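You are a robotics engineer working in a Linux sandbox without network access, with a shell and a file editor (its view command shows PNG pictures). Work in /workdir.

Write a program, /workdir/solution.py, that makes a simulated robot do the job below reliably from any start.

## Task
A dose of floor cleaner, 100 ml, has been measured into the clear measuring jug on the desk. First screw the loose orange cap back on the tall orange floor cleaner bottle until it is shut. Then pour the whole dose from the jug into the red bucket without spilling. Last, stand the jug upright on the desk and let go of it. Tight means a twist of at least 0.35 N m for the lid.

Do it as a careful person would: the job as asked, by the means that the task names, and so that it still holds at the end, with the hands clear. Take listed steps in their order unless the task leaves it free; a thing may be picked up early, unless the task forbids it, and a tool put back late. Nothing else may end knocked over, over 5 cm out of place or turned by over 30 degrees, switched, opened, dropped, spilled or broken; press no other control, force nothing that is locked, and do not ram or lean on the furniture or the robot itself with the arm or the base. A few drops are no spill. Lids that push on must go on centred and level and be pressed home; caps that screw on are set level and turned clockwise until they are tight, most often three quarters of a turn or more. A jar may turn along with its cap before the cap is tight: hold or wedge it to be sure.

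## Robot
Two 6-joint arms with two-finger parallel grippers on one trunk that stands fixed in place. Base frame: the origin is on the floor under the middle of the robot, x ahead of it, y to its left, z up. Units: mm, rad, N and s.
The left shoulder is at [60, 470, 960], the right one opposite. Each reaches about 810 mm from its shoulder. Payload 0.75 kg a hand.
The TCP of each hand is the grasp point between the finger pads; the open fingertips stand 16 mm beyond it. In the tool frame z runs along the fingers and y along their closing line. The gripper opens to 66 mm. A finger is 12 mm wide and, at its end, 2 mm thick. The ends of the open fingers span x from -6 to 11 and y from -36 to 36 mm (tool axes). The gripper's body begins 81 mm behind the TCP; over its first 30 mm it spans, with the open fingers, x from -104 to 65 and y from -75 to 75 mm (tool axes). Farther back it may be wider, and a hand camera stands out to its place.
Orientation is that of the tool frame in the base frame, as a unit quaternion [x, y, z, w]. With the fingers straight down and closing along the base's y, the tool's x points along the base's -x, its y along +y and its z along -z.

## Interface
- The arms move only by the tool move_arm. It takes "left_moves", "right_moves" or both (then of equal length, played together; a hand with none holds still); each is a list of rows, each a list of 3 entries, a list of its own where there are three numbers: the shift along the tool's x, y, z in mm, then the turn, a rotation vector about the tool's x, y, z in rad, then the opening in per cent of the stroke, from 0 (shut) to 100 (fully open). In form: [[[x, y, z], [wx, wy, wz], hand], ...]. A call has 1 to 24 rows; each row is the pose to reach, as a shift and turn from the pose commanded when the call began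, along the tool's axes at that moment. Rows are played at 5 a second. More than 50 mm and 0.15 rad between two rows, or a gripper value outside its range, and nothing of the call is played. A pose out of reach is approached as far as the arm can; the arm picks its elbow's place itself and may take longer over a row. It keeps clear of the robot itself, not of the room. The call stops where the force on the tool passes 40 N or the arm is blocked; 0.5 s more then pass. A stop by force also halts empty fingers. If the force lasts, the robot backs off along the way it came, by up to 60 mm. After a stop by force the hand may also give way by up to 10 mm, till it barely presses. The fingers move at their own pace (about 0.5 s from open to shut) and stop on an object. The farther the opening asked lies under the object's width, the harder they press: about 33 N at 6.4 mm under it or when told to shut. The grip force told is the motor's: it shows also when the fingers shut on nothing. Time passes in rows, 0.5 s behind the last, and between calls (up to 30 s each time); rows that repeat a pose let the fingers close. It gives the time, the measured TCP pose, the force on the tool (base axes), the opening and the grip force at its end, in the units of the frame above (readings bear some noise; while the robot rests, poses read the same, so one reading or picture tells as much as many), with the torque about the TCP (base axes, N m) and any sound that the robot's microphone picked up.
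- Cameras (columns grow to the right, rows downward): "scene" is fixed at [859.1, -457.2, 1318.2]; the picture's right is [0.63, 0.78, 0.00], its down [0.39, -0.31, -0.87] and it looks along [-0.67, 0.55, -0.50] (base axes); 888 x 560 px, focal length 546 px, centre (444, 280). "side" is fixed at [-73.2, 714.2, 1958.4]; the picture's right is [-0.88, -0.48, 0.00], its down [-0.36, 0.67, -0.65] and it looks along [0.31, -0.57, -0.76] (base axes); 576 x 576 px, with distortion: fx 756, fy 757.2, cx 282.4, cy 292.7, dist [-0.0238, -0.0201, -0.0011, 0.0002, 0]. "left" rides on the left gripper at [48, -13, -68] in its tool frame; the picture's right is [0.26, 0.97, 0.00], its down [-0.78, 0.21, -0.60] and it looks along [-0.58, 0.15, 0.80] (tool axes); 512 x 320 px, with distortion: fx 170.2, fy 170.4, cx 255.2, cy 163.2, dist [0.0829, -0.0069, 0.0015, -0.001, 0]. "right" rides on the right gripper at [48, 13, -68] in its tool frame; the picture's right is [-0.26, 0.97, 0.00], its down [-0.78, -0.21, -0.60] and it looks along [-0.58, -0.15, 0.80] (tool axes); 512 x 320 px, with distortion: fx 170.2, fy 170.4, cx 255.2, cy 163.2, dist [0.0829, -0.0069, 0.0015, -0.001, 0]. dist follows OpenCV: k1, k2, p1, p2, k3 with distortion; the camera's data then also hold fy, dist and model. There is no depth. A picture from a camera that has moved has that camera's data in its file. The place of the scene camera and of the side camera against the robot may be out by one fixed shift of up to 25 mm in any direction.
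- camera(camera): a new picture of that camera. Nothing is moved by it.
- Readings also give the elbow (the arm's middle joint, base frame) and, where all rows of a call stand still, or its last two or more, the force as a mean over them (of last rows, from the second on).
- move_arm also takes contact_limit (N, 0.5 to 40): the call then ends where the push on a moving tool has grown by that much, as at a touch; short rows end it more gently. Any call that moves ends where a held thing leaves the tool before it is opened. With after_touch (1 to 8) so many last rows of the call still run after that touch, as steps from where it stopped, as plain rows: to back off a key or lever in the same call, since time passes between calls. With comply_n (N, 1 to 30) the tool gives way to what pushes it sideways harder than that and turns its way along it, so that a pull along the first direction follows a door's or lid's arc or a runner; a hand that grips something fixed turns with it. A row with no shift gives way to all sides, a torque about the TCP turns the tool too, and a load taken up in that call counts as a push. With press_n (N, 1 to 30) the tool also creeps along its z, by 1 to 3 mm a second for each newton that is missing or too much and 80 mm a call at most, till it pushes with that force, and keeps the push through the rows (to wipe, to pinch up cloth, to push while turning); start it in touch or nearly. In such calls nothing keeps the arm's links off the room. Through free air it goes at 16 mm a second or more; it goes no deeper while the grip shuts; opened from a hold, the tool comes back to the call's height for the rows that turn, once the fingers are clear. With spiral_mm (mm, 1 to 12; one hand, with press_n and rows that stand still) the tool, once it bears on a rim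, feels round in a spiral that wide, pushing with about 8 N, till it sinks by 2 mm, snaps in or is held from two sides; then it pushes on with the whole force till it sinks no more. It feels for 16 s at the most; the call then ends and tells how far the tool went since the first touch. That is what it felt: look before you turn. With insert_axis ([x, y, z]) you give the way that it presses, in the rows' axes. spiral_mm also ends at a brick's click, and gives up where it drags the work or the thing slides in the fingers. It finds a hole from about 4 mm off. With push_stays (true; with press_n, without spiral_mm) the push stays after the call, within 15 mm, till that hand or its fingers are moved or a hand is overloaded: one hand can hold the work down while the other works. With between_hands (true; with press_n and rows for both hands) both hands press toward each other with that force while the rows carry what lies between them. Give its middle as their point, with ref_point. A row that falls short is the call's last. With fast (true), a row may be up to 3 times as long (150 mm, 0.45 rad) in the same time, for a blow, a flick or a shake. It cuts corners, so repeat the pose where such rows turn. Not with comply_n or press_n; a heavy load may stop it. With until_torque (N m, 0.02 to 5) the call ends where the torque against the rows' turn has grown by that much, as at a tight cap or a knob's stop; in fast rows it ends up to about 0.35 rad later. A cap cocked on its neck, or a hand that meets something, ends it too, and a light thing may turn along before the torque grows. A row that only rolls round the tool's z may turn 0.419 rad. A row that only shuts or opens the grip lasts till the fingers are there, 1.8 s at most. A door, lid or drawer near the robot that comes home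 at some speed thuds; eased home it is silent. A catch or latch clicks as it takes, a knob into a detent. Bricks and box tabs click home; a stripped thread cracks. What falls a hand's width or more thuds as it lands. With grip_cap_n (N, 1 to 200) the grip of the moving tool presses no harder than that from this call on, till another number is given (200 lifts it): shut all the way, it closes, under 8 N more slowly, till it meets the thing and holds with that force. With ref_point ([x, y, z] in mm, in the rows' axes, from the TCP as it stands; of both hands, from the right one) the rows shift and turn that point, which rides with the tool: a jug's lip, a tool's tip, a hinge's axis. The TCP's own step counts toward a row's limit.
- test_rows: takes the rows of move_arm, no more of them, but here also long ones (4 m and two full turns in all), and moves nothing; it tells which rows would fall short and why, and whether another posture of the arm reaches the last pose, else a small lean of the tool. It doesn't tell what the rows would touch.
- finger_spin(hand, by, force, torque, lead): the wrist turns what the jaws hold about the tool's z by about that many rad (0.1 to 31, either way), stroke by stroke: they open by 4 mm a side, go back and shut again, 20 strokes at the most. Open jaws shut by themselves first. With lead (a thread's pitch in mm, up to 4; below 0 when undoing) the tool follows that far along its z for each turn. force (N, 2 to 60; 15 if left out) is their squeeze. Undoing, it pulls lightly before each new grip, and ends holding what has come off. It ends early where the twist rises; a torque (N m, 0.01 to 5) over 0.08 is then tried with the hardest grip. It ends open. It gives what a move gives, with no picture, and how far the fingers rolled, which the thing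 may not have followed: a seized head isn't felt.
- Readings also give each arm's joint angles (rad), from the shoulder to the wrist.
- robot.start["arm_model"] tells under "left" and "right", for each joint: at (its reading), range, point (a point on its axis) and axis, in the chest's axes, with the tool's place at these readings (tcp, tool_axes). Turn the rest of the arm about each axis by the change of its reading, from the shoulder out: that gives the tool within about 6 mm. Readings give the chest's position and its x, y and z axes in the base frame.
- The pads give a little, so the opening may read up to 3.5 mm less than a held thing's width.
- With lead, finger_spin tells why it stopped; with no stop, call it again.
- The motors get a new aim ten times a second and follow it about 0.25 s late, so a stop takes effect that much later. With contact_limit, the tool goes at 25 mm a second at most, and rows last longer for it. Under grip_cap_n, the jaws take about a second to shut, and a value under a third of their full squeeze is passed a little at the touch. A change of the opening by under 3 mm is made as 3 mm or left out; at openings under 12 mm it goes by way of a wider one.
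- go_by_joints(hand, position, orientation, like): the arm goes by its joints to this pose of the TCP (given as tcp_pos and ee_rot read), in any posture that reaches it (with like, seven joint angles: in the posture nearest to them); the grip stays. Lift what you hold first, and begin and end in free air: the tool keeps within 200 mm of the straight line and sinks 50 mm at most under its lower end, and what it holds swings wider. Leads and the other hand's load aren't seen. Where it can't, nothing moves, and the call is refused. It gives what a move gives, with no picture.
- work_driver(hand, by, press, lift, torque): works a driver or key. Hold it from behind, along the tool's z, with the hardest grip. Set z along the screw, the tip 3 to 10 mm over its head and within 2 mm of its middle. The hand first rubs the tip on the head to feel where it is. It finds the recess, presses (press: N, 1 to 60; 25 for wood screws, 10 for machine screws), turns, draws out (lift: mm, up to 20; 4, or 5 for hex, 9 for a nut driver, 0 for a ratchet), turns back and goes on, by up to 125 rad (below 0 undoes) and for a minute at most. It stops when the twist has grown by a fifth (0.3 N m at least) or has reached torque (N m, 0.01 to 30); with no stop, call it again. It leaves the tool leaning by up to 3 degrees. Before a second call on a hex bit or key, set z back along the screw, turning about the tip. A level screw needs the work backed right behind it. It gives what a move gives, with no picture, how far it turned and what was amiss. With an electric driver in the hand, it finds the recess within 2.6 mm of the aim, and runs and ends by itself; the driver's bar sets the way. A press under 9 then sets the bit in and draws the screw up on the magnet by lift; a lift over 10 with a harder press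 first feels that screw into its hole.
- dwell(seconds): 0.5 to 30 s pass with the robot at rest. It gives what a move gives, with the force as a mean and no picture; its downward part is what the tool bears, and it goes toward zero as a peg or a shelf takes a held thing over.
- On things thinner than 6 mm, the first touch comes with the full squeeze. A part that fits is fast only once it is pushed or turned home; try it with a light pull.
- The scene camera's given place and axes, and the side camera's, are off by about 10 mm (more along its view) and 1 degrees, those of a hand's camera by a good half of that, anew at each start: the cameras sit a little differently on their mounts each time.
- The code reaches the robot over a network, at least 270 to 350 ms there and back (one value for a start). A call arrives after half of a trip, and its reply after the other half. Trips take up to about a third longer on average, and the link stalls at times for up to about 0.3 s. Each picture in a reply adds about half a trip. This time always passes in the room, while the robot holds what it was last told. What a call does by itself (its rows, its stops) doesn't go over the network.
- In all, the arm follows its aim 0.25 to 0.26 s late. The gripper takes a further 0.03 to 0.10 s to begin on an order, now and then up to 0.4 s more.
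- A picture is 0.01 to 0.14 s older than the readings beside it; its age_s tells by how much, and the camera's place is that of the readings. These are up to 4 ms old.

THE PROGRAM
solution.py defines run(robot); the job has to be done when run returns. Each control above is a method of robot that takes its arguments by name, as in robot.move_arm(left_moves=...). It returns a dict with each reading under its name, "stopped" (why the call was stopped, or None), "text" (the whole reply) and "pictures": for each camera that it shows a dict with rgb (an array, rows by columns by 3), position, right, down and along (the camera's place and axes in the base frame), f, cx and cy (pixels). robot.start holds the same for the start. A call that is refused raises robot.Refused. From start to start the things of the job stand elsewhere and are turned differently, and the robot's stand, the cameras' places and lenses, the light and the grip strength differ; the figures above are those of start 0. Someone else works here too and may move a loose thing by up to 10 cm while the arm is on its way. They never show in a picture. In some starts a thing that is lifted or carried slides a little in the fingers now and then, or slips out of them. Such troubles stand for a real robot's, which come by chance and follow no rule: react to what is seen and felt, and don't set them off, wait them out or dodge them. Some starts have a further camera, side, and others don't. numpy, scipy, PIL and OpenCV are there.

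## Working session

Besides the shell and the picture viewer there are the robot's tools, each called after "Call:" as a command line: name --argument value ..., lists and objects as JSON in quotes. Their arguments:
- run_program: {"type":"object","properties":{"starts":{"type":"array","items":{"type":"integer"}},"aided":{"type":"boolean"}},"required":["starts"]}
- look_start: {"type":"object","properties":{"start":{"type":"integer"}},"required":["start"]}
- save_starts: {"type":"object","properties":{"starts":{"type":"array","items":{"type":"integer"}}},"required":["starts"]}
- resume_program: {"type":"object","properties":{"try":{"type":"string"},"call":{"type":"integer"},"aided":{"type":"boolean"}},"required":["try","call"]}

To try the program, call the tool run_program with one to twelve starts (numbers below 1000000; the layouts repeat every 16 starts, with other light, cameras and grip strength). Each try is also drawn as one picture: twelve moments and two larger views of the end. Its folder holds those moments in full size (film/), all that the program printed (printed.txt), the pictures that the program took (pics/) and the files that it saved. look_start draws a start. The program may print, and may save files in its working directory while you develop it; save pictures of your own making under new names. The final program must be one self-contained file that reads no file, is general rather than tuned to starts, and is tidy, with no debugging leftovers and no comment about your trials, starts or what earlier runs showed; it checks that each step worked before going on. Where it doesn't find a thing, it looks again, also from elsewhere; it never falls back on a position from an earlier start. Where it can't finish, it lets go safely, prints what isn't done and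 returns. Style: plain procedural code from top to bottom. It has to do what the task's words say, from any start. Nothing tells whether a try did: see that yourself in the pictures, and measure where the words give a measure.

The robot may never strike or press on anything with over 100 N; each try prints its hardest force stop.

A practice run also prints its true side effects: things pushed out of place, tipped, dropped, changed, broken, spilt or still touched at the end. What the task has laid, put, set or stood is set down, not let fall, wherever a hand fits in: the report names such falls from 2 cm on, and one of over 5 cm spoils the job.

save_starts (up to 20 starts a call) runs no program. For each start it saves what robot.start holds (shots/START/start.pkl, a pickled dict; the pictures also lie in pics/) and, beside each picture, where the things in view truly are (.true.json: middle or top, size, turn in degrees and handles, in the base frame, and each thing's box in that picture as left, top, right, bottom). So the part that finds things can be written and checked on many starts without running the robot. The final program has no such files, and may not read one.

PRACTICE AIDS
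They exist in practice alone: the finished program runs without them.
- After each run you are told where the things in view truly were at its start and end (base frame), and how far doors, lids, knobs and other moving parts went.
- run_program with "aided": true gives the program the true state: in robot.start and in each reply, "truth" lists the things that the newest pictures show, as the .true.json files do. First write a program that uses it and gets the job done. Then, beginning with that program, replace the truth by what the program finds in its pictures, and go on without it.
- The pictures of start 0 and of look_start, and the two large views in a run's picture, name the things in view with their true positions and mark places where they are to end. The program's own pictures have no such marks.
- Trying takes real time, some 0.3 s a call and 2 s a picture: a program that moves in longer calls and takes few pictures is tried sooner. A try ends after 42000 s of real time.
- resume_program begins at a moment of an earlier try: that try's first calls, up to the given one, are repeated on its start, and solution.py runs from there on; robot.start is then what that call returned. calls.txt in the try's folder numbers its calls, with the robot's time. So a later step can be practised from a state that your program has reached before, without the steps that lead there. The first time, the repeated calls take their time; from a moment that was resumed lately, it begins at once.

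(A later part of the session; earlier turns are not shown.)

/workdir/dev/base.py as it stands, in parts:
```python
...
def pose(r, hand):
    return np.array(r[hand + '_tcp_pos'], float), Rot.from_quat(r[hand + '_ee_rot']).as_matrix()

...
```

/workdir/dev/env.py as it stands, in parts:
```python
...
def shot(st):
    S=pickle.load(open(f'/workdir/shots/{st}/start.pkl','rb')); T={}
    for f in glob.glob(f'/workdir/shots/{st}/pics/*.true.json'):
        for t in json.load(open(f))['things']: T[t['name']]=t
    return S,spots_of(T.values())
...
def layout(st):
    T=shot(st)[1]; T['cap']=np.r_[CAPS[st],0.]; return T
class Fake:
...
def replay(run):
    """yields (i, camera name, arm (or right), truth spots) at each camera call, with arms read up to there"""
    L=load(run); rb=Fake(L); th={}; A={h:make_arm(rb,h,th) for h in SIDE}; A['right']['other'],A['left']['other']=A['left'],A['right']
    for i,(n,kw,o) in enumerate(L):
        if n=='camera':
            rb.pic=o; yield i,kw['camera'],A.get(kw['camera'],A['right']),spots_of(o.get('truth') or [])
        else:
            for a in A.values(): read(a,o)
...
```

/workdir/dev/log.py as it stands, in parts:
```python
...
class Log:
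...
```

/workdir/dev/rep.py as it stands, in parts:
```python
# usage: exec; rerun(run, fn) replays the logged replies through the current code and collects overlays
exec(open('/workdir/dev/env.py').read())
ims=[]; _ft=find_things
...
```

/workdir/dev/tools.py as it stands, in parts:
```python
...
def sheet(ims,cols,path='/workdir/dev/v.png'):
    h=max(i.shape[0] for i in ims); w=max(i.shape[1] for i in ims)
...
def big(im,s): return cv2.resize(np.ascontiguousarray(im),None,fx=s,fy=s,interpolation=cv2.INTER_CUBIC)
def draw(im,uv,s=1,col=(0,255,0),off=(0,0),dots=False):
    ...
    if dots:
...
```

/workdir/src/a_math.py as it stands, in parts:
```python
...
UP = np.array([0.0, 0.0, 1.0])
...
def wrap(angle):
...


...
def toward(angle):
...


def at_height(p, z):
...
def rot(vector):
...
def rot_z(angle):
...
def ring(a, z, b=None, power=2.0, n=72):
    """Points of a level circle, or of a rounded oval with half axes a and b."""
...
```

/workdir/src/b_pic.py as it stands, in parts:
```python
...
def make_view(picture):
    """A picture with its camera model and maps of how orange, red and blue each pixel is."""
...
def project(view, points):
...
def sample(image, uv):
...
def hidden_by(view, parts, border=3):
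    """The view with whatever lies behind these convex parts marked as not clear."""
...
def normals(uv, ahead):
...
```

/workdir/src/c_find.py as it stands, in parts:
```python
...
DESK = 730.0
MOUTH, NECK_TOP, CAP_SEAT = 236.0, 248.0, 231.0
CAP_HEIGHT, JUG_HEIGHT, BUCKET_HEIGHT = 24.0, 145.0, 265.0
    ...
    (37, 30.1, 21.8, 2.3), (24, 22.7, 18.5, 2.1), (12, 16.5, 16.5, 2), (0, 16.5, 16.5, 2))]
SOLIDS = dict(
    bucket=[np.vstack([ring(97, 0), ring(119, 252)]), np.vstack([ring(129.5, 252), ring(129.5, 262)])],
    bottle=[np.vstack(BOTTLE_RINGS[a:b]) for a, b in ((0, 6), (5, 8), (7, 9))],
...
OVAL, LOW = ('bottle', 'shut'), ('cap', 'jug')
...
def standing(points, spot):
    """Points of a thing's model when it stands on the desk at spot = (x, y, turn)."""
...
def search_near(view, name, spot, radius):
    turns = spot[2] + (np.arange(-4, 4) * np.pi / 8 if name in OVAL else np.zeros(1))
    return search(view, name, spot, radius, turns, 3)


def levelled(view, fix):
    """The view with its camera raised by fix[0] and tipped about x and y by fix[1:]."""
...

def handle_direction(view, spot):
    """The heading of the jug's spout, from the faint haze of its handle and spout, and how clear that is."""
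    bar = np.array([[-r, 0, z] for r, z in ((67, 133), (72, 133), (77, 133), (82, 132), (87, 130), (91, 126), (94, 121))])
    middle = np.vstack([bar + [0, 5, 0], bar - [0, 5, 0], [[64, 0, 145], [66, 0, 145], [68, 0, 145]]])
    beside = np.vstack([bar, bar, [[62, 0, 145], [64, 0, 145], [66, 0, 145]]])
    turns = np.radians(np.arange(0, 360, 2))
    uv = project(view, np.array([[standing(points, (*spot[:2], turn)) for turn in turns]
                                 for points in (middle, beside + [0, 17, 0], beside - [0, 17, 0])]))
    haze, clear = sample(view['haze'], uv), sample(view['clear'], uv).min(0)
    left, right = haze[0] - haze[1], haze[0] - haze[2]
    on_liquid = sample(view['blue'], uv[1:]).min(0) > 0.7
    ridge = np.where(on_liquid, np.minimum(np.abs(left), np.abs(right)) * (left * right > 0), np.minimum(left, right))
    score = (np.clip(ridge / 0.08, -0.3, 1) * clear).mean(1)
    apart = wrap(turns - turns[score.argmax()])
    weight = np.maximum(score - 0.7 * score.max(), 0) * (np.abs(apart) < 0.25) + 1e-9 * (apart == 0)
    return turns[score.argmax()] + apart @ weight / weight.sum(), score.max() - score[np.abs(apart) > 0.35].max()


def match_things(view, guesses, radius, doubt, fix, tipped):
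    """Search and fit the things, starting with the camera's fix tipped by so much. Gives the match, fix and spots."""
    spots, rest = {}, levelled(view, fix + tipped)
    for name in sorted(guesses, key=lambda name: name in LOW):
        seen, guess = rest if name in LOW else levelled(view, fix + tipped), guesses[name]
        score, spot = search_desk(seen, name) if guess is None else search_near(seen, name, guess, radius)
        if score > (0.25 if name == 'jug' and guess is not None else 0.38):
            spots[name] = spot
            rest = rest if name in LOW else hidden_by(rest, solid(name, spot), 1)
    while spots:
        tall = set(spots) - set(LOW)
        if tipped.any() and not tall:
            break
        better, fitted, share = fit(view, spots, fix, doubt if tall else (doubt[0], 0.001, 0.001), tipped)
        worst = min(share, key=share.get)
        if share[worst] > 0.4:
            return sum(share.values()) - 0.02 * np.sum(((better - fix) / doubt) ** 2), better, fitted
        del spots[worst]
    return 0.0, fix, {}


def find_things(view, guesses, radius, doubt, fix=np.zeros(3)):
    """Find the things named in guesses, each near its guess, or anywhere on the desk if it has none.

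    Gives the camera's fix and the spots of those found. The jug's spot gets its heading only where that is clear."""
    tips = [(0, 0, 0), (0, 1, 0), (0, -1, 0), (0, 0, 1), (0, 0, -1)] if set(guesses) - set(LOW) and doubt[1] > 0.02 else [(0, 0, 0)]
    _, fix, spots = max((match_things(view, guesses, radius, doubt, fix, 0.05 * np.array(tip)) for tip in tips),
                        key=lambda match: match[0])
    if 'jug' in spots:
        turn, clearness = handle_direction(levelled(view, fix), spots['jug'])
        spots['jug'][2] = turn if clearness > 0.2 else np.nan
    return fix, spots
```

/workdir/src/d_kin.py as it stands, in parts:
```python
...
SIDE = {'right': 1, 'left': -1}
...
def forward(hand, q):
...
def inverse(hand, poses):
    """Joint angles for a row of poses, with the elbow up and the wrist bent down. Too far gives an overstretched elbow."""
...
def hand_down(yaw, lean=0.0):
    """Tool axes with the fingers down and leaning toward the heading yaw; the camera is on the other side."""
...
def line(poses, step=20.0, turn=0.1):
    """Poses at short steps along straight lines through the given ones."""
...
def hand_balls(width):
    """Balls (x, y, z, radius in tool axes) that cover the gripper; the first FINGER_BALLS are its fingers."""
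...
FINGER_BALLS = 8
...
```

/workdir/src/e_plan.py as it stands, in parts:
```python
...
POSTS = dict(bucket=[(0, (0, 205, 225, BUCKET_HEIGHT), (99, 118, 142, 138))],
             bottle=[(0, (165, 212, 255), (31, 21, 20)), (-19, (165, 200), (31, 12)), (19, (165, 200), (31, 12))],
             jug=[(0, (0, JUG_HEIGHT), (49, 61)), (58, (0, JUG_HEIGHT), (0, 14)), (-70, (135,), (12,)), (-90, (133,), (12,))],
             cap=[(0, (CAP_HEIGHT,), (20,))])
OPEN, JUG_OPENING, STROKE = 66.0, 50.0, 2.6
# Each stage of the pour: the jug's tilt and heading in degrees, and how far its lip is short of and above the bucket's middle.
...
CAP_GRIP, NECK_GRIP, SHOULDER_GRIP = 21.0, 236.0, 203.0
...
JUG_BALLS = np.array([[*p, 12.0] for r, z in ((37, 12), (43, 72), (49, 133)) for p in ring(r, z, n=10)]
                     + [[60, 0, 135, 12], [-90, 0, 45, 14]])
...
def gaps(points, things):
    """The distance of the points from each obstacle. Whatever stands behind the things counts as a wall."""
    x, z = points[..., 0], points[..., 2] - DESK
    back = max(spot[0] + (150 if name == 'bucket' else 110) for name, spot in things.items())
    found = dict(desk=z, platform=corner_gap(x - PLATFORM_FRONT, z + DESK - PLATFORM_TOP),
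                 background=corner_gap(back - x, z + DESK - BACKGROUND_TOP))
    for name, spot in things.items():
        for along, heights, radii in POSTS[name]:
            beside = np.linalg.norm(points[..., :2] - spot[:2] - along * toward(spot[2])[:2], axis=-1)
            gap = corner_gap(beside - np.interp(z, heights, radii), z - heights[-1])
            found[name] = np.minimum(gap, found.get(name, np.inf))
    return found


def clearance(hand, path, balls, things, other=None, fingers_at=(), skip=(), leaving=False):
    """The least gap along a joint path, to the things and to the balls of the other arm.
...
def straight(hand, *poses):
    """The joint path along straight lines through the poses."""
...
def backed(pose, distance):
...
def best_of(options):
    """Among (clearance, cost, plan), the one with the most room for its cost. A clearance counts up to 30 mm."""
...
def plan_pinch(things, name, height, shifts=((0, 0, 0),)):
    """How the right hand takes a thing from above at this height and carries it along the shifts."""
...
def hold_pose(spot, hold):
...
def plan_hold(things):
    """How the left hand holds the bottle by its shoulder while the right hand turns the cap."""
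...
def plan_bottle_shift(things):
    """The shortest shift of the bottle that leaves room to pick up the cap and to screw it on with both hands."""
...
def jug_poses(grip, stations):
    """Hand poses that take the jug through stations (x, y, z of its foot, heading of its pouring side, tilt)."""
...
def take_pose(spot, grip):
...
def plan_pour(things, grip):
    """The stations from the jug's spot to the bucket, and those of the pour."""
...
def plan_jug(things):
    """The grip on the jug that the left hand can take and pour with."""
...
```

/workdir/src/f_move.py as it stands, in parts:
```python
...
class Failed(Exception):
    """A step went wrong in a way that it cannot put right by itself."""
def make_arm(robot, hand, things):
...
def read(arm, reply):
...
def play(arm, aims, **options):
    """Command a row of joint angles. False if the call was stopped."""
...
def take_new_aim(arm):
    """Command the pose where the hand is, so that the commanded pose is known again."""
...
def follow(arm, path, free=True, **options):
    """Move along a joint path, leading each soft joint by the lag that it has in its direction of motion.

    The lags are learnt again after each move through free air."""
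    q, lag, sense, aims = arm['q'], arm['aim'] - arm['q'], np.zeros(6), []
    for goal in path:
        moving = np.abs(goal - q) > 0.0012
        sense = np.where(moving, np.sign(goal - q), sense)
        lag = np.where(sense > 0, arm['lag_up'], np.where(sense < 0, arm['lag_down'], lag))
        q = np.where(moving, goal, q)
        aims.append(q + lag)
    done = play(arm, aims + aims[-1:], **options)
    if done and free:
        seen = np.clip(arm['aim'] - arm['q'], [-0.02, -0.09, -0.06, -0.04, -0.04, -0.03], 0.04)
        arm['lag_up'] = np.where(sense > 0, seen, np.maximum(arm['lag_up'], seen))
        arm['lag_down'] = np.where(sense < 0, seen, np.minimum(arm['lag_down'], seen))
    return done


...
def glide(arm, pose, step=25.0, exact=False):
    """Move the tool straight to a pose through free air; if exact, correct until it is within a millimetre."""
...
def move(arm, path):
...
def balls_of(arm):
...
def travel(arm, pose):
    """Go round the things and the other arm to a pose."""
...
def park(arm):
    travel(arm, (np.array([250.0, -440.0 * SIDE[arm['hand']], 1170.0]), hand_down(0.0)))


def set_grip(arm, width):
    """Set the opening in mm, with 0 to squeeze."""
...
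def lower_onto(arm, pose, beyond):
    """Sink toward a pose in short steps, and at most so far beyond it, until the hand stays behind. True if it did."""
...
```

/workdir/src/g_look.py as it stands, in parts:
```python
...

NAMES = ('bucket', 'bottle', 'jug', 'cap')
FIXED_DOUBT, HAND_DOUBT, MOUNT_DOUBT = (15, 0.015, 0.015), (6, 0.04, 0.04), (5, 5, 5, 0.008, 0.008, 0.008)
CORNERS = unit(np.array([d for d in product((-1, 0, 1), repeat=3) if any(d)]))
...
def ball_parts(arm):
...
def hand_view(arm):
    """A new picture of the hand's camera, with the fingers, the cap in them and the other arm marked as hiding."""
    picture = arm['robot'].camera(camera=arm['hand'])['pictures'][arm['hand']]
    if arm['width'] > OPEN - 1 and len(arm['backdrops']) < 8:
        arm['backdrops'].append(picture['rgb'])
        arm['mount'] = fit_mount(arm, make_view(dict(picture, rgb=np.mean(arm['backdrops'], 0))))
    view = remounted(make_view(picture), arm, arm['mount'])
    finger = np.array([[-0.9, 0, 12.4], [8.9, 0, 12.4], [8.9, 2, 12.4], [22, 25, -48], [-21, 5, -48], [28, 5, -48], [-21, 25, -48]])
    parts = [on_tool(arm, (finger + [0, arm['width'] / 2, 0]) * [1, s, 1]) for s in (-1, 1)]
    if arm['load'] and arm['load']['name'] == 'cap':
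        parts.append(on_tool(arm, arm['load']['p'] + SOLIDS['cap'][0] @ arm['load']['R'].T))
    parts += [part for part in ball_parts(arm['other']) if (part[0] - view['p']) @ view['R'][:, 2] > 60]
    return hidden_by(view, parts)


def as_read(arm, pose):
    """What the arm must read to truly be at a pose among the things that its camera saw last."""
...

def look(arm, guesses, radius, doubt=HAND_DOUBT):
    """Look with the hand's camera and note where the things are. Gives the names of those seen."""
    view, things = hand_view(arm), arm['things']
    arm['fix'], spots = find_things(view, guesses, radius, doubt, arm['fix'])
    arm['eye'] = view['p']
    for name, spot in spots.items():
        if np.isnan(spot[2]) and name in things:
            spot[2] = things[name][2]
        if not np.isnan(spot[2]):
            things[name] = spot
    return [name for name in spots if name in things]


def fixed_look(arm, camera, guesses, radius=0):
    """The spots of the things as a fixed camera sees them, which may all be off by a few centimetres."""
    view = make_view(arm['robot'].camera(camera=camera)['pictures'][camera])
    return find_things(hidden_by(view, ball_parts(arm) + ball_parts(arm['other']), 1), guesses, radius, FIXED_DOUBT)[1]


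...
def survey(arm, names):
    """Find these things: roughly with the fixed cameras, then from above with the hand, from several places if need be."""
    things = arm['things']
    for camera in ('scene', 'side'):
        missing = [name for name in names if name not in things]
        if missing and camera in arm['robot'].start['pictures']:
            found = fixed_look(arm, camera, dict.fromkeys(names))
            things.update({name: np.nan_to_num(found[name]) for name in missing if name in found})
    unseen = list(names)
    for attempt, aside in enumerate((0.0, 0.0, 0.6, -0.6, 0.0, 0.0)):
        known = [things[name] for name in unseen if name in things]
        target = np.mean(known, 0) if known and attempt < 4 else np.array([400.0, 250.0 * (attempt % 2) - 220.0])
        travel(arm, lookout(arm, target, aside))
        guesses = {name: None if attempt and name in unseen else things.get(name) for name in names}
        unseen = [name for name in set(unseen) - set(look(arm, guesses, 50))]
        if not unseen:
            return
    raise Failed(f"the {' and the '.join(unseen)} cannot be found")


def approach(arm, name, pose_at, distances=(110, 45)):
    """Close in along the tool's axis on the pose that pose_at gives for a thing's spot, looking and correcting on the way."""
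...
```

Call:
resume_program --try "016_start0" --call 44 --aided true

```text
start 0: the program ran to its end; ended at 228 s after 26 calls; force stops 0; side effects: floor cleaner is still touched; picture: runs/017_start0/film.png
truly, at the start (base frame, mm): cleaner bottle middle [425.0, -145.0, 854.0], turned -51.0 degrees; measuring jug middle [345.0, -10.0, 802.0], turned 180.0 degrees; bucket middle [421.0, 210.0, 862.0], turned 99.0 degrees; office desk top [400.0, 30.0, 730.0], turned -90.0 degrees; bucket handle middle [544.0, 229.0, 968.0], turned to 93.0 degrees (shut 93.0, open -93.0); printer scan key middle [607.0, -112.0, 922.0], slid to -0.0 (shut 0.0, open 2.0)
truly, at the end (base frame, mm): cleaner bottle middle [406.0, -140.0, 855.0], turned -29.0 degrees; measuring jug middle [345.0, -10.0, 802.0], turned 180.0 degrees; bucket middle [421.0, 210.0, 862.0], turned 99.0 degrees; office desk top [400.0, 30.0, 730.0], turned -90.0 degrees; lid middle [408.0, -142.0, 970.0], turned 121.0 degrees; printer scan key middle [607.0, -112.0, 922.0], slid to -0.0 (shut 0.0, open 2.0); printer copy key middle [607.0, -76.0, 922.0], slid to -0.0 (shut 0.0, open 2.0); printer power key middle [607.0, -40.0, 922.0], slid to -0.0 (shut 0.0, open 2.0); ink hatch middle [696.0, -85.0, 936.0], turned to -0.0 degrees (shut 0.0, open 95.0); ink cartridge middle [705.0, -85.0, 915.0], turned -90.0 degrees; printer output flap middle [586.0, 85.0, 814.0], turned to 0.0 degrees (shut 0.0, open 90.0); keyboard z key middle [465.0, -413.0, 746.0], slid to -0.0 (shut 0.0, open 2.0); keyboard a key middle [484.0, -410.0, 746.0], slid to -0.0 (shut 0.0, open 2.0); keyboard q key middle [504.0, -408.0, 746.0], slid to -0.0 (shut 0.0, open 2.0); keyboard space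 key middle [438.0, -420.0, 746.0], slid to -0.0 (shut 0.0, open 2.0); keyboard x key middle [464.0, -432.0, 746.0], slid to -0.0 (shut 0.0, open 2.0)
truly, parts that move: bucket handle turns from 93 (shut) to -93 (open) degrees: 93 at the start, 93 to 93 on the way, 93 at the end; printer scan key slides from 0 (shut) to 2 (open) mm: -0 at the start, -0 to -0 on the way, -0 at the end; printer copy key slides from 0 (shut) to 2 (open) mm: -0 at the start, -0 to -0 on the way, -0 at the end; printer power key slides from 0 (shut) to 2 (open) mm: -0 at the start, -0 to -0 on the way, -0 at the end; ink hatch turns from 0 (shut) to 95 (open) degrees: -0 at the start, -0 to -0 on the way, -0 at the end; printer output flap turns from 0 (shut) to 90 (open) degrees: 0 at the start, 0 to 0 on the way, 0 at the end; keyboard z key slides from 0 (shut) to 2 (open) mm: -0 at the start, -0 to -0 on the way, -0 at the end; keyboard a key slides from 0 (shut) to 2 (open) mm: -0 at the start, -0 to -0 on the way, -0 at the end
[-0.15, 0.34, 0.05] 37.7 [(115.0, 970.0), (-35.0, 854.0)]
0 -0.42 1.902 [(116.0, 970.0), (-34.0, 854.0)]
1 -0.35 1.848 [(119.0, 970.0), (-32.0, 854.0)]
2 -0.38 1.798 [(122.0, 970.0), (-29.0, 854.0)]
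3 -0.47 1.759 [(124.0, 970.0), (-27.0, 854.0)]
4 -0.53 1.712 [(126.0, 969.0), (-24.0, 854.0)]
5 -0.6 1.663 [(129.0, 970.0), (-22.0, 854.0)]
6 -0.58 1.614 [(131.0, 970.0), (-19.0, 854.0)]
7 -0.6 1.564 [(134.0, 970.0), (-17.0, 854.0)]
8 -0.73 1.527 [(136.0, 970.0), (-16.0, 854.0)]
  ! 21 ['stopped: the twist at the wrist rose to the torque asked for']
0.55 ['t: 150.3', 'fingers rolled: 0.087', 'strokes: 2', 'stopped: the twist at the wrist rose to the torque asked for'] [(127.0, 970.0), (-24.0, 854.0)]
  ! 23 ['stopped: the arm has no room for the strokes']
0.8 ['t: 179.6', 'fingers rolled: 0.122', 'strokes: 3', 'stopped: the arm has no room for the strokes'] [(121.0, 970.0), (-30.0, 855.0)]
  ! 25 ['stopped: the grip shut on nothing']
1.2 ['t: 227.7', 'fingers rolled: 0.017', 'strokes: 1', 'stopped: the grip shut on nothing'] [(121.0, 970.0), (-29.0, 855.0)]
```

```bash
cd /workdir
cat > /tmp/r.py <<'E'
exec(open('/workdir/dev/env.py').read())
out=[]
for i,cam,arm,T in replay('015'):
    if i in (1,3,5):
        v=hand_view(arm) if cam in SIDE else make_view(arm['robot'].pic['pictures'][cam])
        fix,sp=find_things(v,layout(0),27,HAND_DOUBT if cam in SIDE else FIXED_DOUBT); w=levelled(v,fix); s=np.r_[sp['jug'][:2],0]
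        print(handle_direction(w,s))
        c=project(w,standing(np.array([0,0,90.]),s)).astype(int); R=70; box=(max(c[0]-R,0),max(c[1]-R,0),c[0]+R,c[1]+R)
        im=big(v['image'].astype(np.uint8)[box[1]:box[3],box[0]:box[2]],3.5); hz=big(np.clip((v['haze']-np.median(v['haze'][box[1]:box[3],box[0]:box[2]]))*300+128,0,255).astype(np.uint8)[box[1]:box[3],box[0]:box[2]],3.5)
        hz=np.dstack([hz]*3)
        bar = np.array([[-r, 0, z] for r, z in ((67, 133), (72, 133), (77, 133), (82, 132), (87, 130), (91, 126), (94, 121),(94,100),(94,80),(94,60),(94,40))])
        draw(hz,project(w,standing(bar,s)),3.5,off=box[:2],dots=True); draw(hz,project(w,standing(ring(58,145,n=24),s)),3.5,(255,0,0),off=box[:2],dots=True)
        out+=[im,hz]
sheet(out[::2]+out[1::2],3)
E
python3 /tmp/r.py
```

```text
(np.float64(6.245217588228916), np.float32(0.09659302))
(np.float64(6.249580314231045), np.float32(0.1922138))
(np.float64(3.3285728197230657), np.float32(0.14523941))
```

View /workdir/dev/v.png

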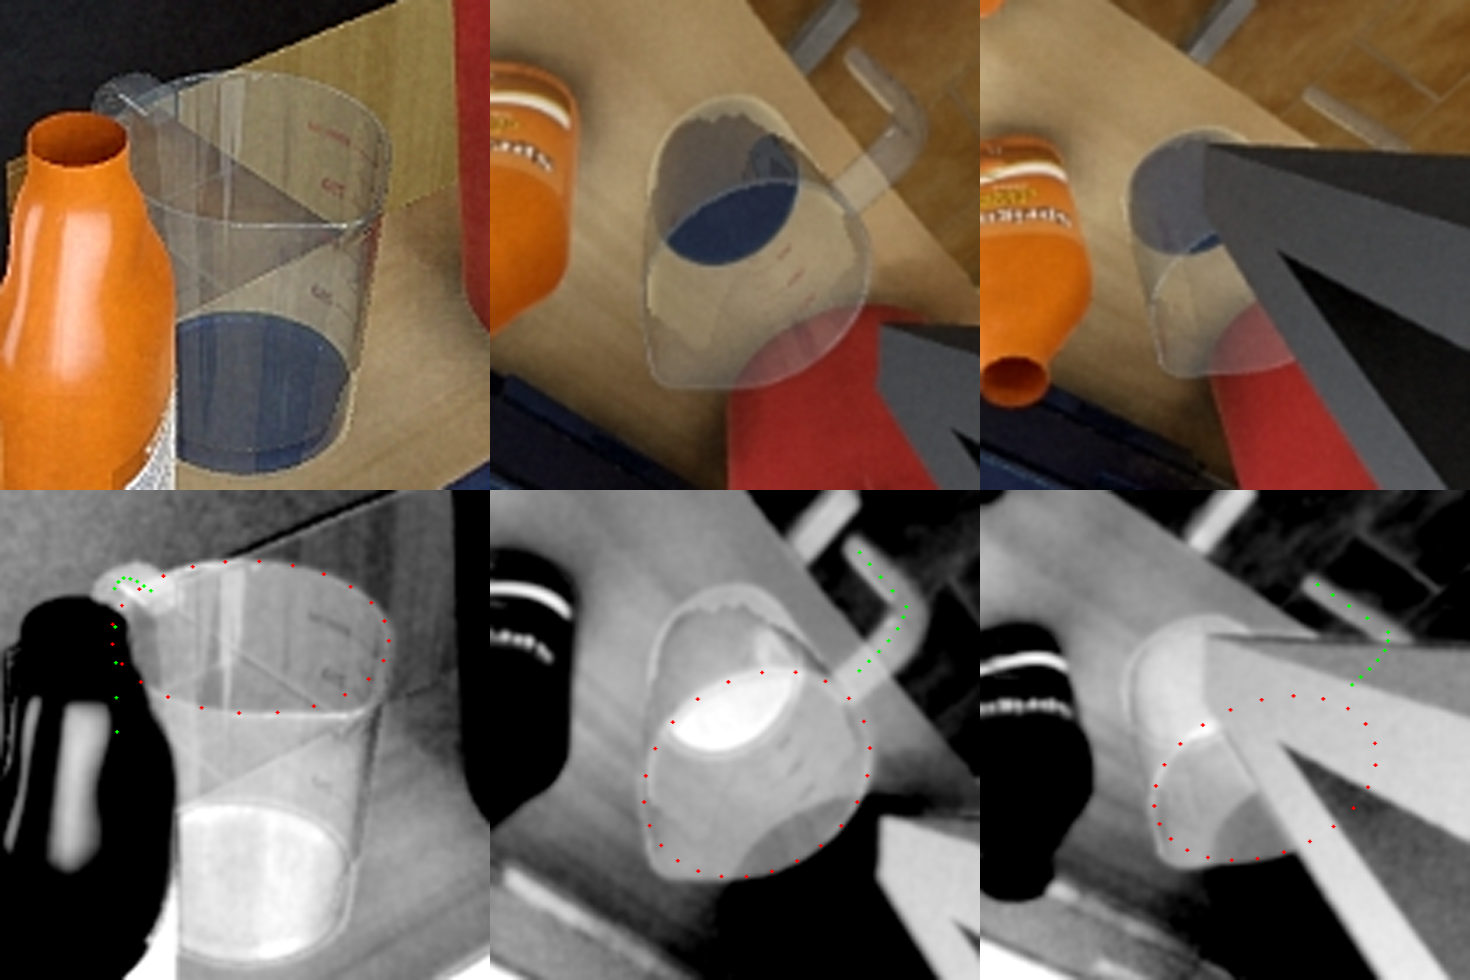

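```bash
cd /workdir && python3 - <<'E'
p='src/c_find.py'; s=open(p).read()
a=s.index("def handle_direction"); b=s.index("def match_things")
s=s[:a]+'''def handle_direction(view, spot):
    """The heading of the jug's spout, from the faint ridge of haze that its handle and spout make, and how clear that is."""
    turns = np.radians(np.arange(0, 360, 2))
    total, count = 0.0, 0.0
    for middle in (HANDLE, SPOUT):
        points = np.array([standing(middle, (*spot[:2], turn)) for turn in turns])
        uv, scale = project(view, points), view['focal'][0] / ((points - view['p']) @ view['R'][:, 2]).clip(20)
        along = np.gradient(uv, axis=1)
        beside = uv + np.multiply.outer([1, -1], normals(uv, uv + along) * 16 * scale[..., None])
        left, right = sample(view['haze'], uv) - sample(view['haze'], beside)
        on_liquid = sample(view['blue'], beside).min(0) > 0.7
        ridge = np.where(on_liquid, np.minimum(np.abs(left), np.abs(right)) * (left * right > 0), np.minimum(left, right))
        weight = np.minimum(np.linalg.norm(along, axis=2) / (4 * scale), 1) * sample(view['clear'], beside).min(0)
        total, count = total + (np.clip(ridge / 0.07, -0.3, 1) * weight).sum(1), count + weight.sum(1)
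    score = total / np.maximum(count, 10)
    apart = wrap(turns - turns[score.argmax()])
    weight = np.maximum(score - 0.7 * score.max(), 0) * (np.abs(apart) < 0.25) + 1e-9 * (apart == 0)
    return turns[score.argmax()] + apart @ weight / weight.sum(), score.max() - score[np.abs(apart) > 0.4].max()


'''+s[b:]
s=s.replace("SOLIDS = dict(\n","""HANDLE = np.array([[-r, 0, z] for r, z in ((67, 135), (73, 135), (79, 134), (85, 132), (90, 129), (94, 123), (96, 115),
                                           (97, 104), (97, 92), (97, 80), (97, 68), (97, 56), (97, 45))])
SPOUT = np.array([[r, 0, JUG_HEIGHT] for r in (62, 65, 68)])
SOLIDS = dict(
""")
open(p,'w').write(s)
E
cat > /tmp/r.py <<'E'
exec(open('/workdir/dev/env.py').read())
def rep(v,T,doubt):
    fix,sp=find_things(v,T,40,doubt)
    if 'jug' not in sp: return '      --     '
    t,c=handle_direction(levelled(v,fix),sp['jug']); return '%5.0f (%.2f) '%(np.degrees(wrap(t-T['jug'][2])),c)
for st in range(16):
    S,_=shot(st); T=layout(st); rb=Fake([(0,0,S)]); rb.pic=S; th={}
    A={h:make_arm(rb,h,th) for h in SIDE}; A['right']['other'],A['left']['other']=A['left'],A['right']
    row=[rep(hidden_by(make_view(S['pictures'][c]),ball_parts(A['left'])+ball_parts(A['right']),1),T,FIXED_DOUBT) if c in S['pictures'] else ' '*13 for c in('scene','side')]
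    print(st,*row,*[rep(hand_view(A[h]),T,HAND_DOUBT) for h in SIDE], 'heading %.0f'%np.degrees(wrap(T['jug'][2])))
for run in('014','015'):
  for i,cam,arm,T in replay(run):
    if i<7 and cam in SIDE: print(run,i,rep(hand_view(arm),layout(0),HAND_DOUBT))
E
python3 /tmp/r.py
```

```text
0    90 (0.21)    127 (0.06)      0 (0.58)        --      heading 0
1    -2 (0.39)      0 (0.09)        --            --      heading 0
2    -2 (0.66)    -44 (0.11)   -106 (0.03)        --      heading -176
3     2 (0.35)     39 (0.01)        --        -62 (0.01)  heading 4
4     1 (0.38)        --         80 (0.08)        --      heading 0
5    -3 (0.20)      1 (0.12)        --            --      heading 173
6    -1 (0.45)    -50 (0.03)    145 (0.24)        --      heading 0
7    -4 (0.54)        --       -121 (0.05)     -1 (0.35)  heading -171
8   -31 (0.01)        --            --         -2 (0.43)  heading 0
9  -112 (0.10)        --        111 (0.05)        --      heading -7
10     2 (0.28)   -106 (0.13)        --            --      heading 0
11     1 (0.40)    -51 (0.06)        --            --      heading -179
12     0 (0.28)    -28 (0.00)     88 (0.10)        --      heading 0
13    -3 (0.19)      7 (0.01)      2 (0.52)        --      heading 0
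14     1 (0.17)      2 (0.67)        --          1 (0.23)  heading 0
15     4 (0.48)      1 (0.74)        --            --      heading 0
014 4    -1 (0.83) 
014 6     0 (0.82) 
015 3    -1 (0.72) 
015 5     9 (0.27) 
```

```bash
cd /workdir && python3 - <<'E'
def sub(p,*pairs):
    s=open(p).read()
    for a,b in zip(pairs[::2],pairs[1::2]):
        assert a in s,(p,a); s=s.replace(a,b)
    open(p,'w').write(s)
open('dev/sub.py','w').write('''def sub(p,*pairs):
    p='/workdir/'+p; s=open(p).read()
    for a,b in zip(pairs[::2],pairs[1::2]):
        assert a in s,(p,a); s=s.replace(a,b)
    open(p,'w').write(s)
def between(p,a,b,new):
    p='/workdir/'+p; s=open(p).read(); i=s.index(a); j=s.index(b,i) if b else len(s); open(p,'w').write(s[:i]+new+s[j:])
''')
exec(open('dev/sub.py').read())
sub('src/c_find.py','turn if clearness > 0.2','turn if clearness > 0.3',
 "turns = spot[2] + (np.arange(-4, 4) * np.pi / 8 if name in OVAL else np.zeros(1))","turns = spot[2] + np.arange(-4, 4) * np.pi / 8 if name in OVAL else np.nan_to_num(spot[2:])")
sub('src/e_plan.py',"along * toward(spot[2])[:2]","along * toward(np.nan_to_num(spot[2]))[:2]",
 "    back = max(spot[0] + (150 if name == 'bucket' else 110) for name, spot in things.items())","    back = max((spot[0] + (150 if name == 'bucket' else 110) for name, spot in things.items()), default=500.0)",
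 "OPEN, JUG_OPENING, STROKE","POSTS['shut'] = POSTS['bottle']\nOPEN, JUG_OPENING, STROKE")
sub('src/f_move.py',"""    done = play(arm, aims + aims[-1:], **options)
""","""    done = play(arm, aims + aims[-1:], **options)
    if arm['load']:
        arm['load']['trail'] += list(path if done else path[:np.linalg.norm(np.array(path) - arm['q'], axis=1).argmin()])
""")
between('src/g_look.py',"def look(","def fixed_look",'''def look(arm, guesses, radius):
    """Look with the hand's camera and note where the things are. Gives the names of those seen."""
    view, things = hand_view(arm), arm['things']
    arm['fix'], spots = find_things(view, guesses, radius, HAND_DOUBT, arm['fix'])
    arm['eye'] = view['p']
    for name, spot in spots.items():
        if np.isnan(spot[2]) and name in things and np.linalg.norm((spot - things[name])[:2]) < 45:
            spot[2] = things[name][2]
        things[name] = spot
    return [name for name in spots if not np.isnan(spots[name][2])]


''')
between('src/g_look.py',"    things = arm['things']\n    for camera in ('scene', 'side')","    unseen = list(names)",'''    things, rough = arm['things'], {}
    for camera in ('scene', 'side'):
        if len(rough) < len(names) and camera in arm['robot'].start['pictures']:
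            rough = {**fixed_look(arm, camera, dict.fromkeys(names)), **rough}
    things.update(rough)
    park(arm['other'])
''')
sub('src/g_look.py',"NAMES = ('bucket', 'bottle', 'jug', 'cap')\n","")
sub('src/f_move.py',"""    travel(arm, (np.array([250.0, -440.0 * SIDE[arm['hand']], 1170.0]), hand_down(0.0)))""",
"""    p = np.array([250.0, -440.0 * SIDE[arm['hand']], 1170.0])
    if np.linalg.norm(arm['p'] - p) > 20:
        travel(arm, (p, hand_down(0.0)))""")
E
cat > src/h_job.py <<'E'
# ---------------------------------------------------------------- taking and putting down

def grasp(arm, name, width):
    """Shut the fingers on a thing of about this width, and note how it sits in them."""
    opening = arm['grip'] * OPEN / 100
    set_grip(arm, 0)
    if abs(arm['width'] - width) > max(0.2 * width, 5):
        raise Failed(f'the fingers missed the {name}')
    p, R = as_read(arm, (at_height(arm['things'][name], DESK), np.eye(3)))
    arm['load'] = dict(name=name, p=(p - arm['p']) @ arm['R'], R=arm['R'].T @ R, width=arm['width'], opening=opening,
                       home=(arm['p'], arm['R']), trail=[])


def check_load(arm):
    if arm['width'] < 0.5 * arm['load']['width'] - 2:
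        name, arm['load'] = arm['load']['name'], None
        raise Failed(f'the {name} slipped out of the fingers')


def let_go(arm, opening=OPEN, distance=75):
    arm['load'] = None
    set_grip(arm, opening)
    glide(arm, backed((arm['p'], arm['R']), distance))


def set_down(arm, pose):
    """Stand what the hand holds on the desk, where the hand has about this pose, and let go of it."""
    glide(arm, (pose[0] + 13 * UP, pose[1]), step=10, exact=True)
    lower_onto(arm, pose, 3)
    let_go(arm, arm['load']['opening'])


def put_back(arm):
    """Bring what the hand holds back the way it came, and stand it where it stood."""
    load = arm['load']
    way = [q for q in load['trail'][::-1] if np.linalg.norm(forward(arm['hand'], q)[0] - load['home'][0]) > 15]
    if way:
        move(arm, way)
    set_down(arm, load['home'])


def shift_load(arm, shift):
    """Carry what the hand has just taken a little way over the desk, and stand it there."""
    name, (p, R) = arm['load']['name'], arm['load']['home']
    glide(arm, (p + 15 * UP, R), step=4)
    glide(arm, (p + shift + 15 * UP, R), step=6)
    check_load(arm)
    arm['things'][name] = arm['things'][name] + shift
    set_down(arm, (p + shift, R))


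def take_jug(left):
    """Take the jug. Gives the grip as it has turned out."""
    things = left['things']
    grip = plan_jug(things)
    set_grip(left, JUG_OPENING)
    approach(left, 'jug', lambda spot: take_pose(spot, grip))
    grasp(left, 'jug', grip['width'])
    unturn = rot_z(-things['jug'][2])
    return dict(grip, p=unturn @ (left['p'] - at_height(things['jug'], DESK)), R=unturn @ left['R'])


# ---------------------------------------------------------------- the cap

def make_room(right, left):
    """Where the things stand too close for the hands, move the jug aside and shift the bottle a little."""
    things = right['things']
    gap, _, shift = plan_bottle_shift(things)
    if gap < 8:
        aside = plan_jug_shift(things)
        if aside is not None:
            park(right)
            take_jug(left)
            shift_load(left, aside)
            set_grip(left, OPEN)
            survey(right, LOOSE)
            gap, _, shift = plan_bottle_shift(things)
    if gap < 2:
        raise Failed('there is no room for both hands at the bottle')
    if shift.any():
        gap, _, R = plan_pinch(things, 'bottle', NECK_GRIP, [0 * UP, 15 * UP, shift + 15 * UP, shift])
        if gap < 4:
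            raise Failed('there is no room to shift the bottle')
        approach(right, 'bottle', lambda spot: (at_height(spot, DESK + NECK_GRIP), R), (90, 45))
        grasp(right, 'bottle', 33)
        shift_load(right, shift)


def pick_cap(right):
    things = right['things']
    gap, _, R = plan_pinch(things, 'cap', CAP_GRIP)
    if gap < 2:
        raise Failed('there is no room to pick up the cap')
    approach(right, 'cap', lambda spot: (at_height(spot, DESK + CAP_GRIP), R))
    grasp(right, 'cap', 38)
    right['load']['p'][1] = 0.0
    del things['cap']
    glide(right, backed(right['load']['home'], 90))
    check_load(right)


def hold_bottle(left):
    gap, _, hold = plan_hold(left['things'])
    if gap < 0:
        raise Failed('there is no room for both hands at the bottle')
    approach(left, 'bottle', lambda spot: hold_pose(spot, hold), (70, 45))
    set_grip(left, 0)
    if left['width'] < 30:
        raise Failed('the fingers missed the bottle')


def plan_seat(right):
    """The pose from which the right hand looks at the bottle's mouth, turned as it will be to seat the cap."""
    load, things, options = right['load'], right['things'], []
    for yaw in np.arange(24) * np.pi / 12:
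        R = rot_z(yaw) @ load['R'].T
        seated = at_height(things['bottle'], DESK + CAP_SEAT) - R @ load['p'], R
        looking = at_height(things['bottle'], DESK + MOUTH) - R @ [25, 0, 62], R
        path = straight('right', looking, (seated[0] + 25 * UP, R), seated)
        gap = clearance('right', path, hand_balls(48)[FINGER_BALLS:], things, balls_of(right['other']), skip=('bottle',))
        options.append((gap, abs(path[-1, 5]), looking))
    return best_of(options)[2]


def seat_cap(right):
    """Set the cap level on the neck and feel it down over the neck."""
    load, things = right['load'], right['things']
    looking = plan_seat(right)
    travel(right, looking)
    for _ in range(3):
        check_load(right)
        if 'bottle' not in look(right, dict(bottle=things['bottle']), 27):
            raise Failed('the mouth of the bottle cannot be seen')
        p, R = as_read(right, (at_height(things['bottle'], DESK + CAP_SEAT) - looking[1] @ load['p'], looking[1]))
        hover = p + (NECK_TOP - CAP_SEAT + 11) * UP, R
        glide(right, hover, step=10, exact=True)
        reply = right['robot'].move_arm(right_moves=[[[0, 0, 0], [0, 0, 0], 0]] * 5, press_n=8, spiral_mm=6,
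                                        insert_axis=(-UP @ looking[1]).tolist())
        read(right, reply)
        right['aim'] = right['q']
        check_load(right)
        if 'sank' in (reply['stopped'] or '') and right['p'][2] < p[2] + 10:
            return
        glide(right, hover, step=6)
        glide(right, looking)
    raise Failed('the cap does not go over the neck')


def tighten(right):
    """Turn the seated cap clockwise until it is tight, and lift the hand off it."""
    load, robot, right['load'] = right['load'], right['robot'], None
    lean = np.cross(-UP, load['R'][2])
    if np.linalg.norm(lean) > 0.12:
        axes = right['R'] @ load['R']
        p = right['p'] + right['R'] @ load['p'] + CAP_GRIP * axes[:, 2]
        set_grip(right, 52)
        glide(right, (p, rot(-axes @ lean) @ right['R']), step=5, exact=True)
    rolled, tight = 0.0, False
    for _ in range(3):
        reply = robot.finger_spin(hand='right', by=8.0, force=30, torque=0.55, lead=3)
        rolled += reply['fingers rolled']
        tight = 'torque asked for' in (reply['stopped'] or '')
        if tight:
            break
    robot.move_arm(right_moves=[[[0, 0, -back], [0, 0, 0], 100] for back in (0, 0, 15, 35, 60)])
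    right['grip'] = 100.0
    read(right, robot.dwell(seconds=0.5))
    take_new_aim(right)
    if not tight or rolled < 2.5:
        raise Failed('the cap did not turn home')


def close_bottle(right, left):
    things = right['things']
    survey(right, LOOSE)
    make_room(right, left)
    pick_cap(right)
    park(right)
    check_load(right)
    hold_bottle(left)
    seat_cap(right)
    tighten(right)
    things['shut'] = things.pop('bottle')
    let_go(left)
    park(right)


# ---------------------------------------------------------------- the jug

def bucket_seen(left, near=None):
    """The bucket's spot as the scene camera sees it, good only for telling whether it has been moved."""
    return fixed_look(left, 'scene', dict(bucket=near), 110).get('bucket')


def empty_jug(right, left):
    things = left['things']
    survey(left, ('bucket', 'shut', 'jug') if 'shut' in things else LOOSE)
    bucket = bucket_seen(left)
    grip = take_jug(left)
    gap, _, stations = plan_pour(things, grip)
    if gap < 0:
        raise Failed('there is no room to carry the jug to the bucket')
    carry, pour = stations
    glide(left, jug_poses(grip, carry[:1])[0], step=5)
    for part in (carry, pour[:2]):
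        check_load(left)
        now = bucket_seen(left, bucket)
        if bucket is not None and now is not None and np.linalg.norm((now - bucket)[:2]) > 20:
            raise Failed('the bucket has been moved')
        move(left, inverse('left', line(jug_poses(grip, part), 16, 0.06)))
    move(left, inverse('left', line(jug_poses(grip, pour[1:]), 8, 0.02)))
    left['robot'].dwell(seconds=4)
    check_load(left)
    put_back(left)
    park(left)


LOOSE = ('bucket', 'bottle', 'jug', 'cap')
E
cat >> src/e_plan.py <<'E'


def plan_jug_shift(things):
    """A shift that takes the jug away from the bottle and the cap but no nearer to the desk's edge, or None."""
    rest, options = {name: spot for name, spot in things.items() if name != 'jug'}, []
    for shift in np.array(list(product((0, 20, 40), range(-120, 121, 20), (0,))), float):
        way = np.vstack([standing(JUG_BALLS[:, :3], things['jug'] + share * shift) for share in (0.5, 0.75, 1)])
        if min(gap.min() for name, gap in gaps(way, rest).items() if name != 'desk') > 30:
            options.append((min(np.linalg.norm((things['jug'] + shift - things[name])[:2]) for name in ('bottle', 'cap')), shift))
    for _, shift in sorted(options, key=lambda option: -option[0])[:8]:
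        try:
            plan_jug(dict(things, jug=things['jug'] + shift))
        except Failed:
            continue
        return shift if shift.any() else None
    return None
E
cat > dev/e13.py <<'E'
def run(robot):
    robot = Log(robot); things = {}
    right, left = make_arm(robot, 'right', things), make_arm(robot, 'left', things)
    right['other'], left['other'] = left, right
    empty_jug(right, left)
E
dev/build.sh dev/log.py dev/e13.py; sed -i 's/NAMES/LOOSE/' dev/e11.py
cat > /tmp/r.py <<'E'
exec(open('/workdir/dev/env.py').read())
T=layout(6); t=time.time(); print(T, plan_bottle_shift(T), time.time()-t); s=plan_jug_shift(T); print(s,time.time()-t); T['jug']=T['jug']+s; print(plan_bottle_shift(T), time.time()-t)
E
python3 /tmp/r.py
```

```text
{'bottle': array([ 424.  , -141.  ,   -0.82]), 'jug': array([ 316.7, -101. ,    0. ]), 'bucket': array([372.  , 221.  ,   3.14]), 'cap': array([ 270., -230.,    0.])} (np.float64(1.4396543263184505), np.float64(9.559705014278196), array([44.,  0.,  0.])) 3.0145866870880127
[  0. 120.   0.] 3.165306806564331
(np.float64(22.991638175549724), np.float64(1.2382643960980422), array([0., 0., 0.])) 3.3312582969665527
```

Call:
run_program --starts '[0,2]' --aided true

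```text
start 0: the program ran to its end; ended at 127 s after 48 calls; force stops 0; side effects: none; picture: runs/018_start0/film.png
truly, at the start (base frame, mm): cleaner bottle middle [425.0, -145.0, 854.0], turned -51.0 degrees; measuring jug middle [345.0, -10.0, 802.0], turned 180.0 degrees; bucket middle [421.0, 210.0, 862.0], turned 99.0 degrees; office desk top [400.0, 30.0, 730.0], turned -90.0 degrees; bucket handle middle [544.0, 229.0, 968.0], turned to 93.0 degrees (shut 93.0, open -93.0); printer scan key middle [607.0, -112.0, 922.0], slid to -0.0 (shut 0.0, open 2.0)
truly, at the end (base frame, mm): cleaner bottle middle [425.0, -145.0, 854.0], turned -51.0 degrees; measuring jug middle [340.0, -15.0, 802.0], turned 180.0 degrees; bucket middle [421.0, 210.0, 862.0], turned 99.0 degrees; office desk top [400.0, 30.0, 730.0], turned -90.0 degrees; bucket handle middle [544.0, 229.0, 968.0], turned to 93.0 degrees (shut 93.0, open -93.0)
truly, parts that move: bucket handle turns from 93 (shut) to -93 (open) degrees: 93 at the start, 93 to 93 on the way, 93 at the end; printer scan key slides from 0 (shut) to 2 (open) mm: -0 at the start, -0 to -0 on the way, -0 at the end; printer power key slides from 0 (shut) to 2 (open) mm: -0 at the start, -0 to -0 on the way, -0 at the end; printer copy key slides from 0 (shut) to 2 (open) mm: -0 at the start, -0 to -0 on the way, -0 at the end; printer output flap turns from 0 (shut) to 90 (open) degrees: 0 at the start, 0 to 0 on the way, 0 at the end; scanner lid turns from 0 (shut) to 80 (open) degrees: -0 at the start, -0 to -0 on the way, -0 at the end; ink hatch turns from 0 (shut) to 95 (open) degrees: -0 at the start, -0 to -0 on the way, -0 at the end

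start 2: the program ran to its end; ended at 117 s after 46 calls; force stops 0; side effects: bucket was pushed out of place; picture: runs/018_start2/film.png
truly, at the start (base frame, mm): cleaner bottle middle [465.0, -48.0, 854.0], turned 180.0 degrees; measuring jug middle [429.0, 66.0, 802.0], turned 4.0 degrees; bucket middle [450.0, 290.0, 862.0], turned -90.0 degrees; office desk top [450.0, 130.0, 730.0], turned -90.0 degrees; bucket handle middle [326.0, 290.0, 968.0], turned to 93.0 degrees (shut 93.0, open -93.0); keyboard mail key middle [478.0, -476.0, 746.0], slid to -0.0 (shut 0.0, open 2.0)
truly, at the end (base frame, mm): cleaner bottle middle [465.0, -48.0, 854.0], turned 180.0 degrees; measuring jug middle [427.0, 95.0, 802.0], turned 30.0 degrees; bucket middle [398.0, 352.0, 862.0], turned -123.0 degrees; office desk top [450.0, 130.0, 730.0], turned -90.0 degrees; bucket handle middle [294.0, 420.0, 968.0], turned to 93.0 degrees (shut 93.0, open -93.0)
truly, parts that move: bucket handle turns from 93 (shut) to -93 (open) degrees: 93 at the start, 93 to 93 on the way, 93 at the end; keyboard mail key slides from 0 (shut) to 2 (open) mm: -0 at the start, -0 to -0 on the way, -0 at the end; printer power key slides from 0 (shut) to 2 (open) mm: -0 at the start, -0 to -0 on the way, -0 at the end; printer copy key slides from 0 (shut) to 2 (open) mm: -0 at the start, -0 to -0 on the way, -0 at the end; printer scan key slides from 0 (shut) to 2 (open) mm: -0 at the start, -0 to -0 on the way, -0 at the end; printer output flap turns from 0 (shut) to 90 (open) degrees: 0 at the start, 0 to 0 on the way, 0 at the end; scanner lid turns from 0 (shut) to 80 (open) degrees: -0 at the start, -0 to -0 on the way, -0 at the end; ink hatch turns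 from 0 (shut) to 95 (open) degrees: -0 at the start, -0 to -0 on the way, -0 at the end
```

```bash
cd /workdir
python3 -c "
import cv2,numpy as np
a=[cv2.imread(f'runs/018_start{s}/film.png') for s in (0,2)]; print(a[0].shape)"; ls runs/018_start0/film
```

```text
(1000, 1280, 3)
00_0s.png
01_7s.png
02_19s.png
03_32s.png
04_44s.png
05_53s.png
06_66s.png
07_80s.png
08_91s.png
09_102s.png
10_116s.png
11_127s.png
```

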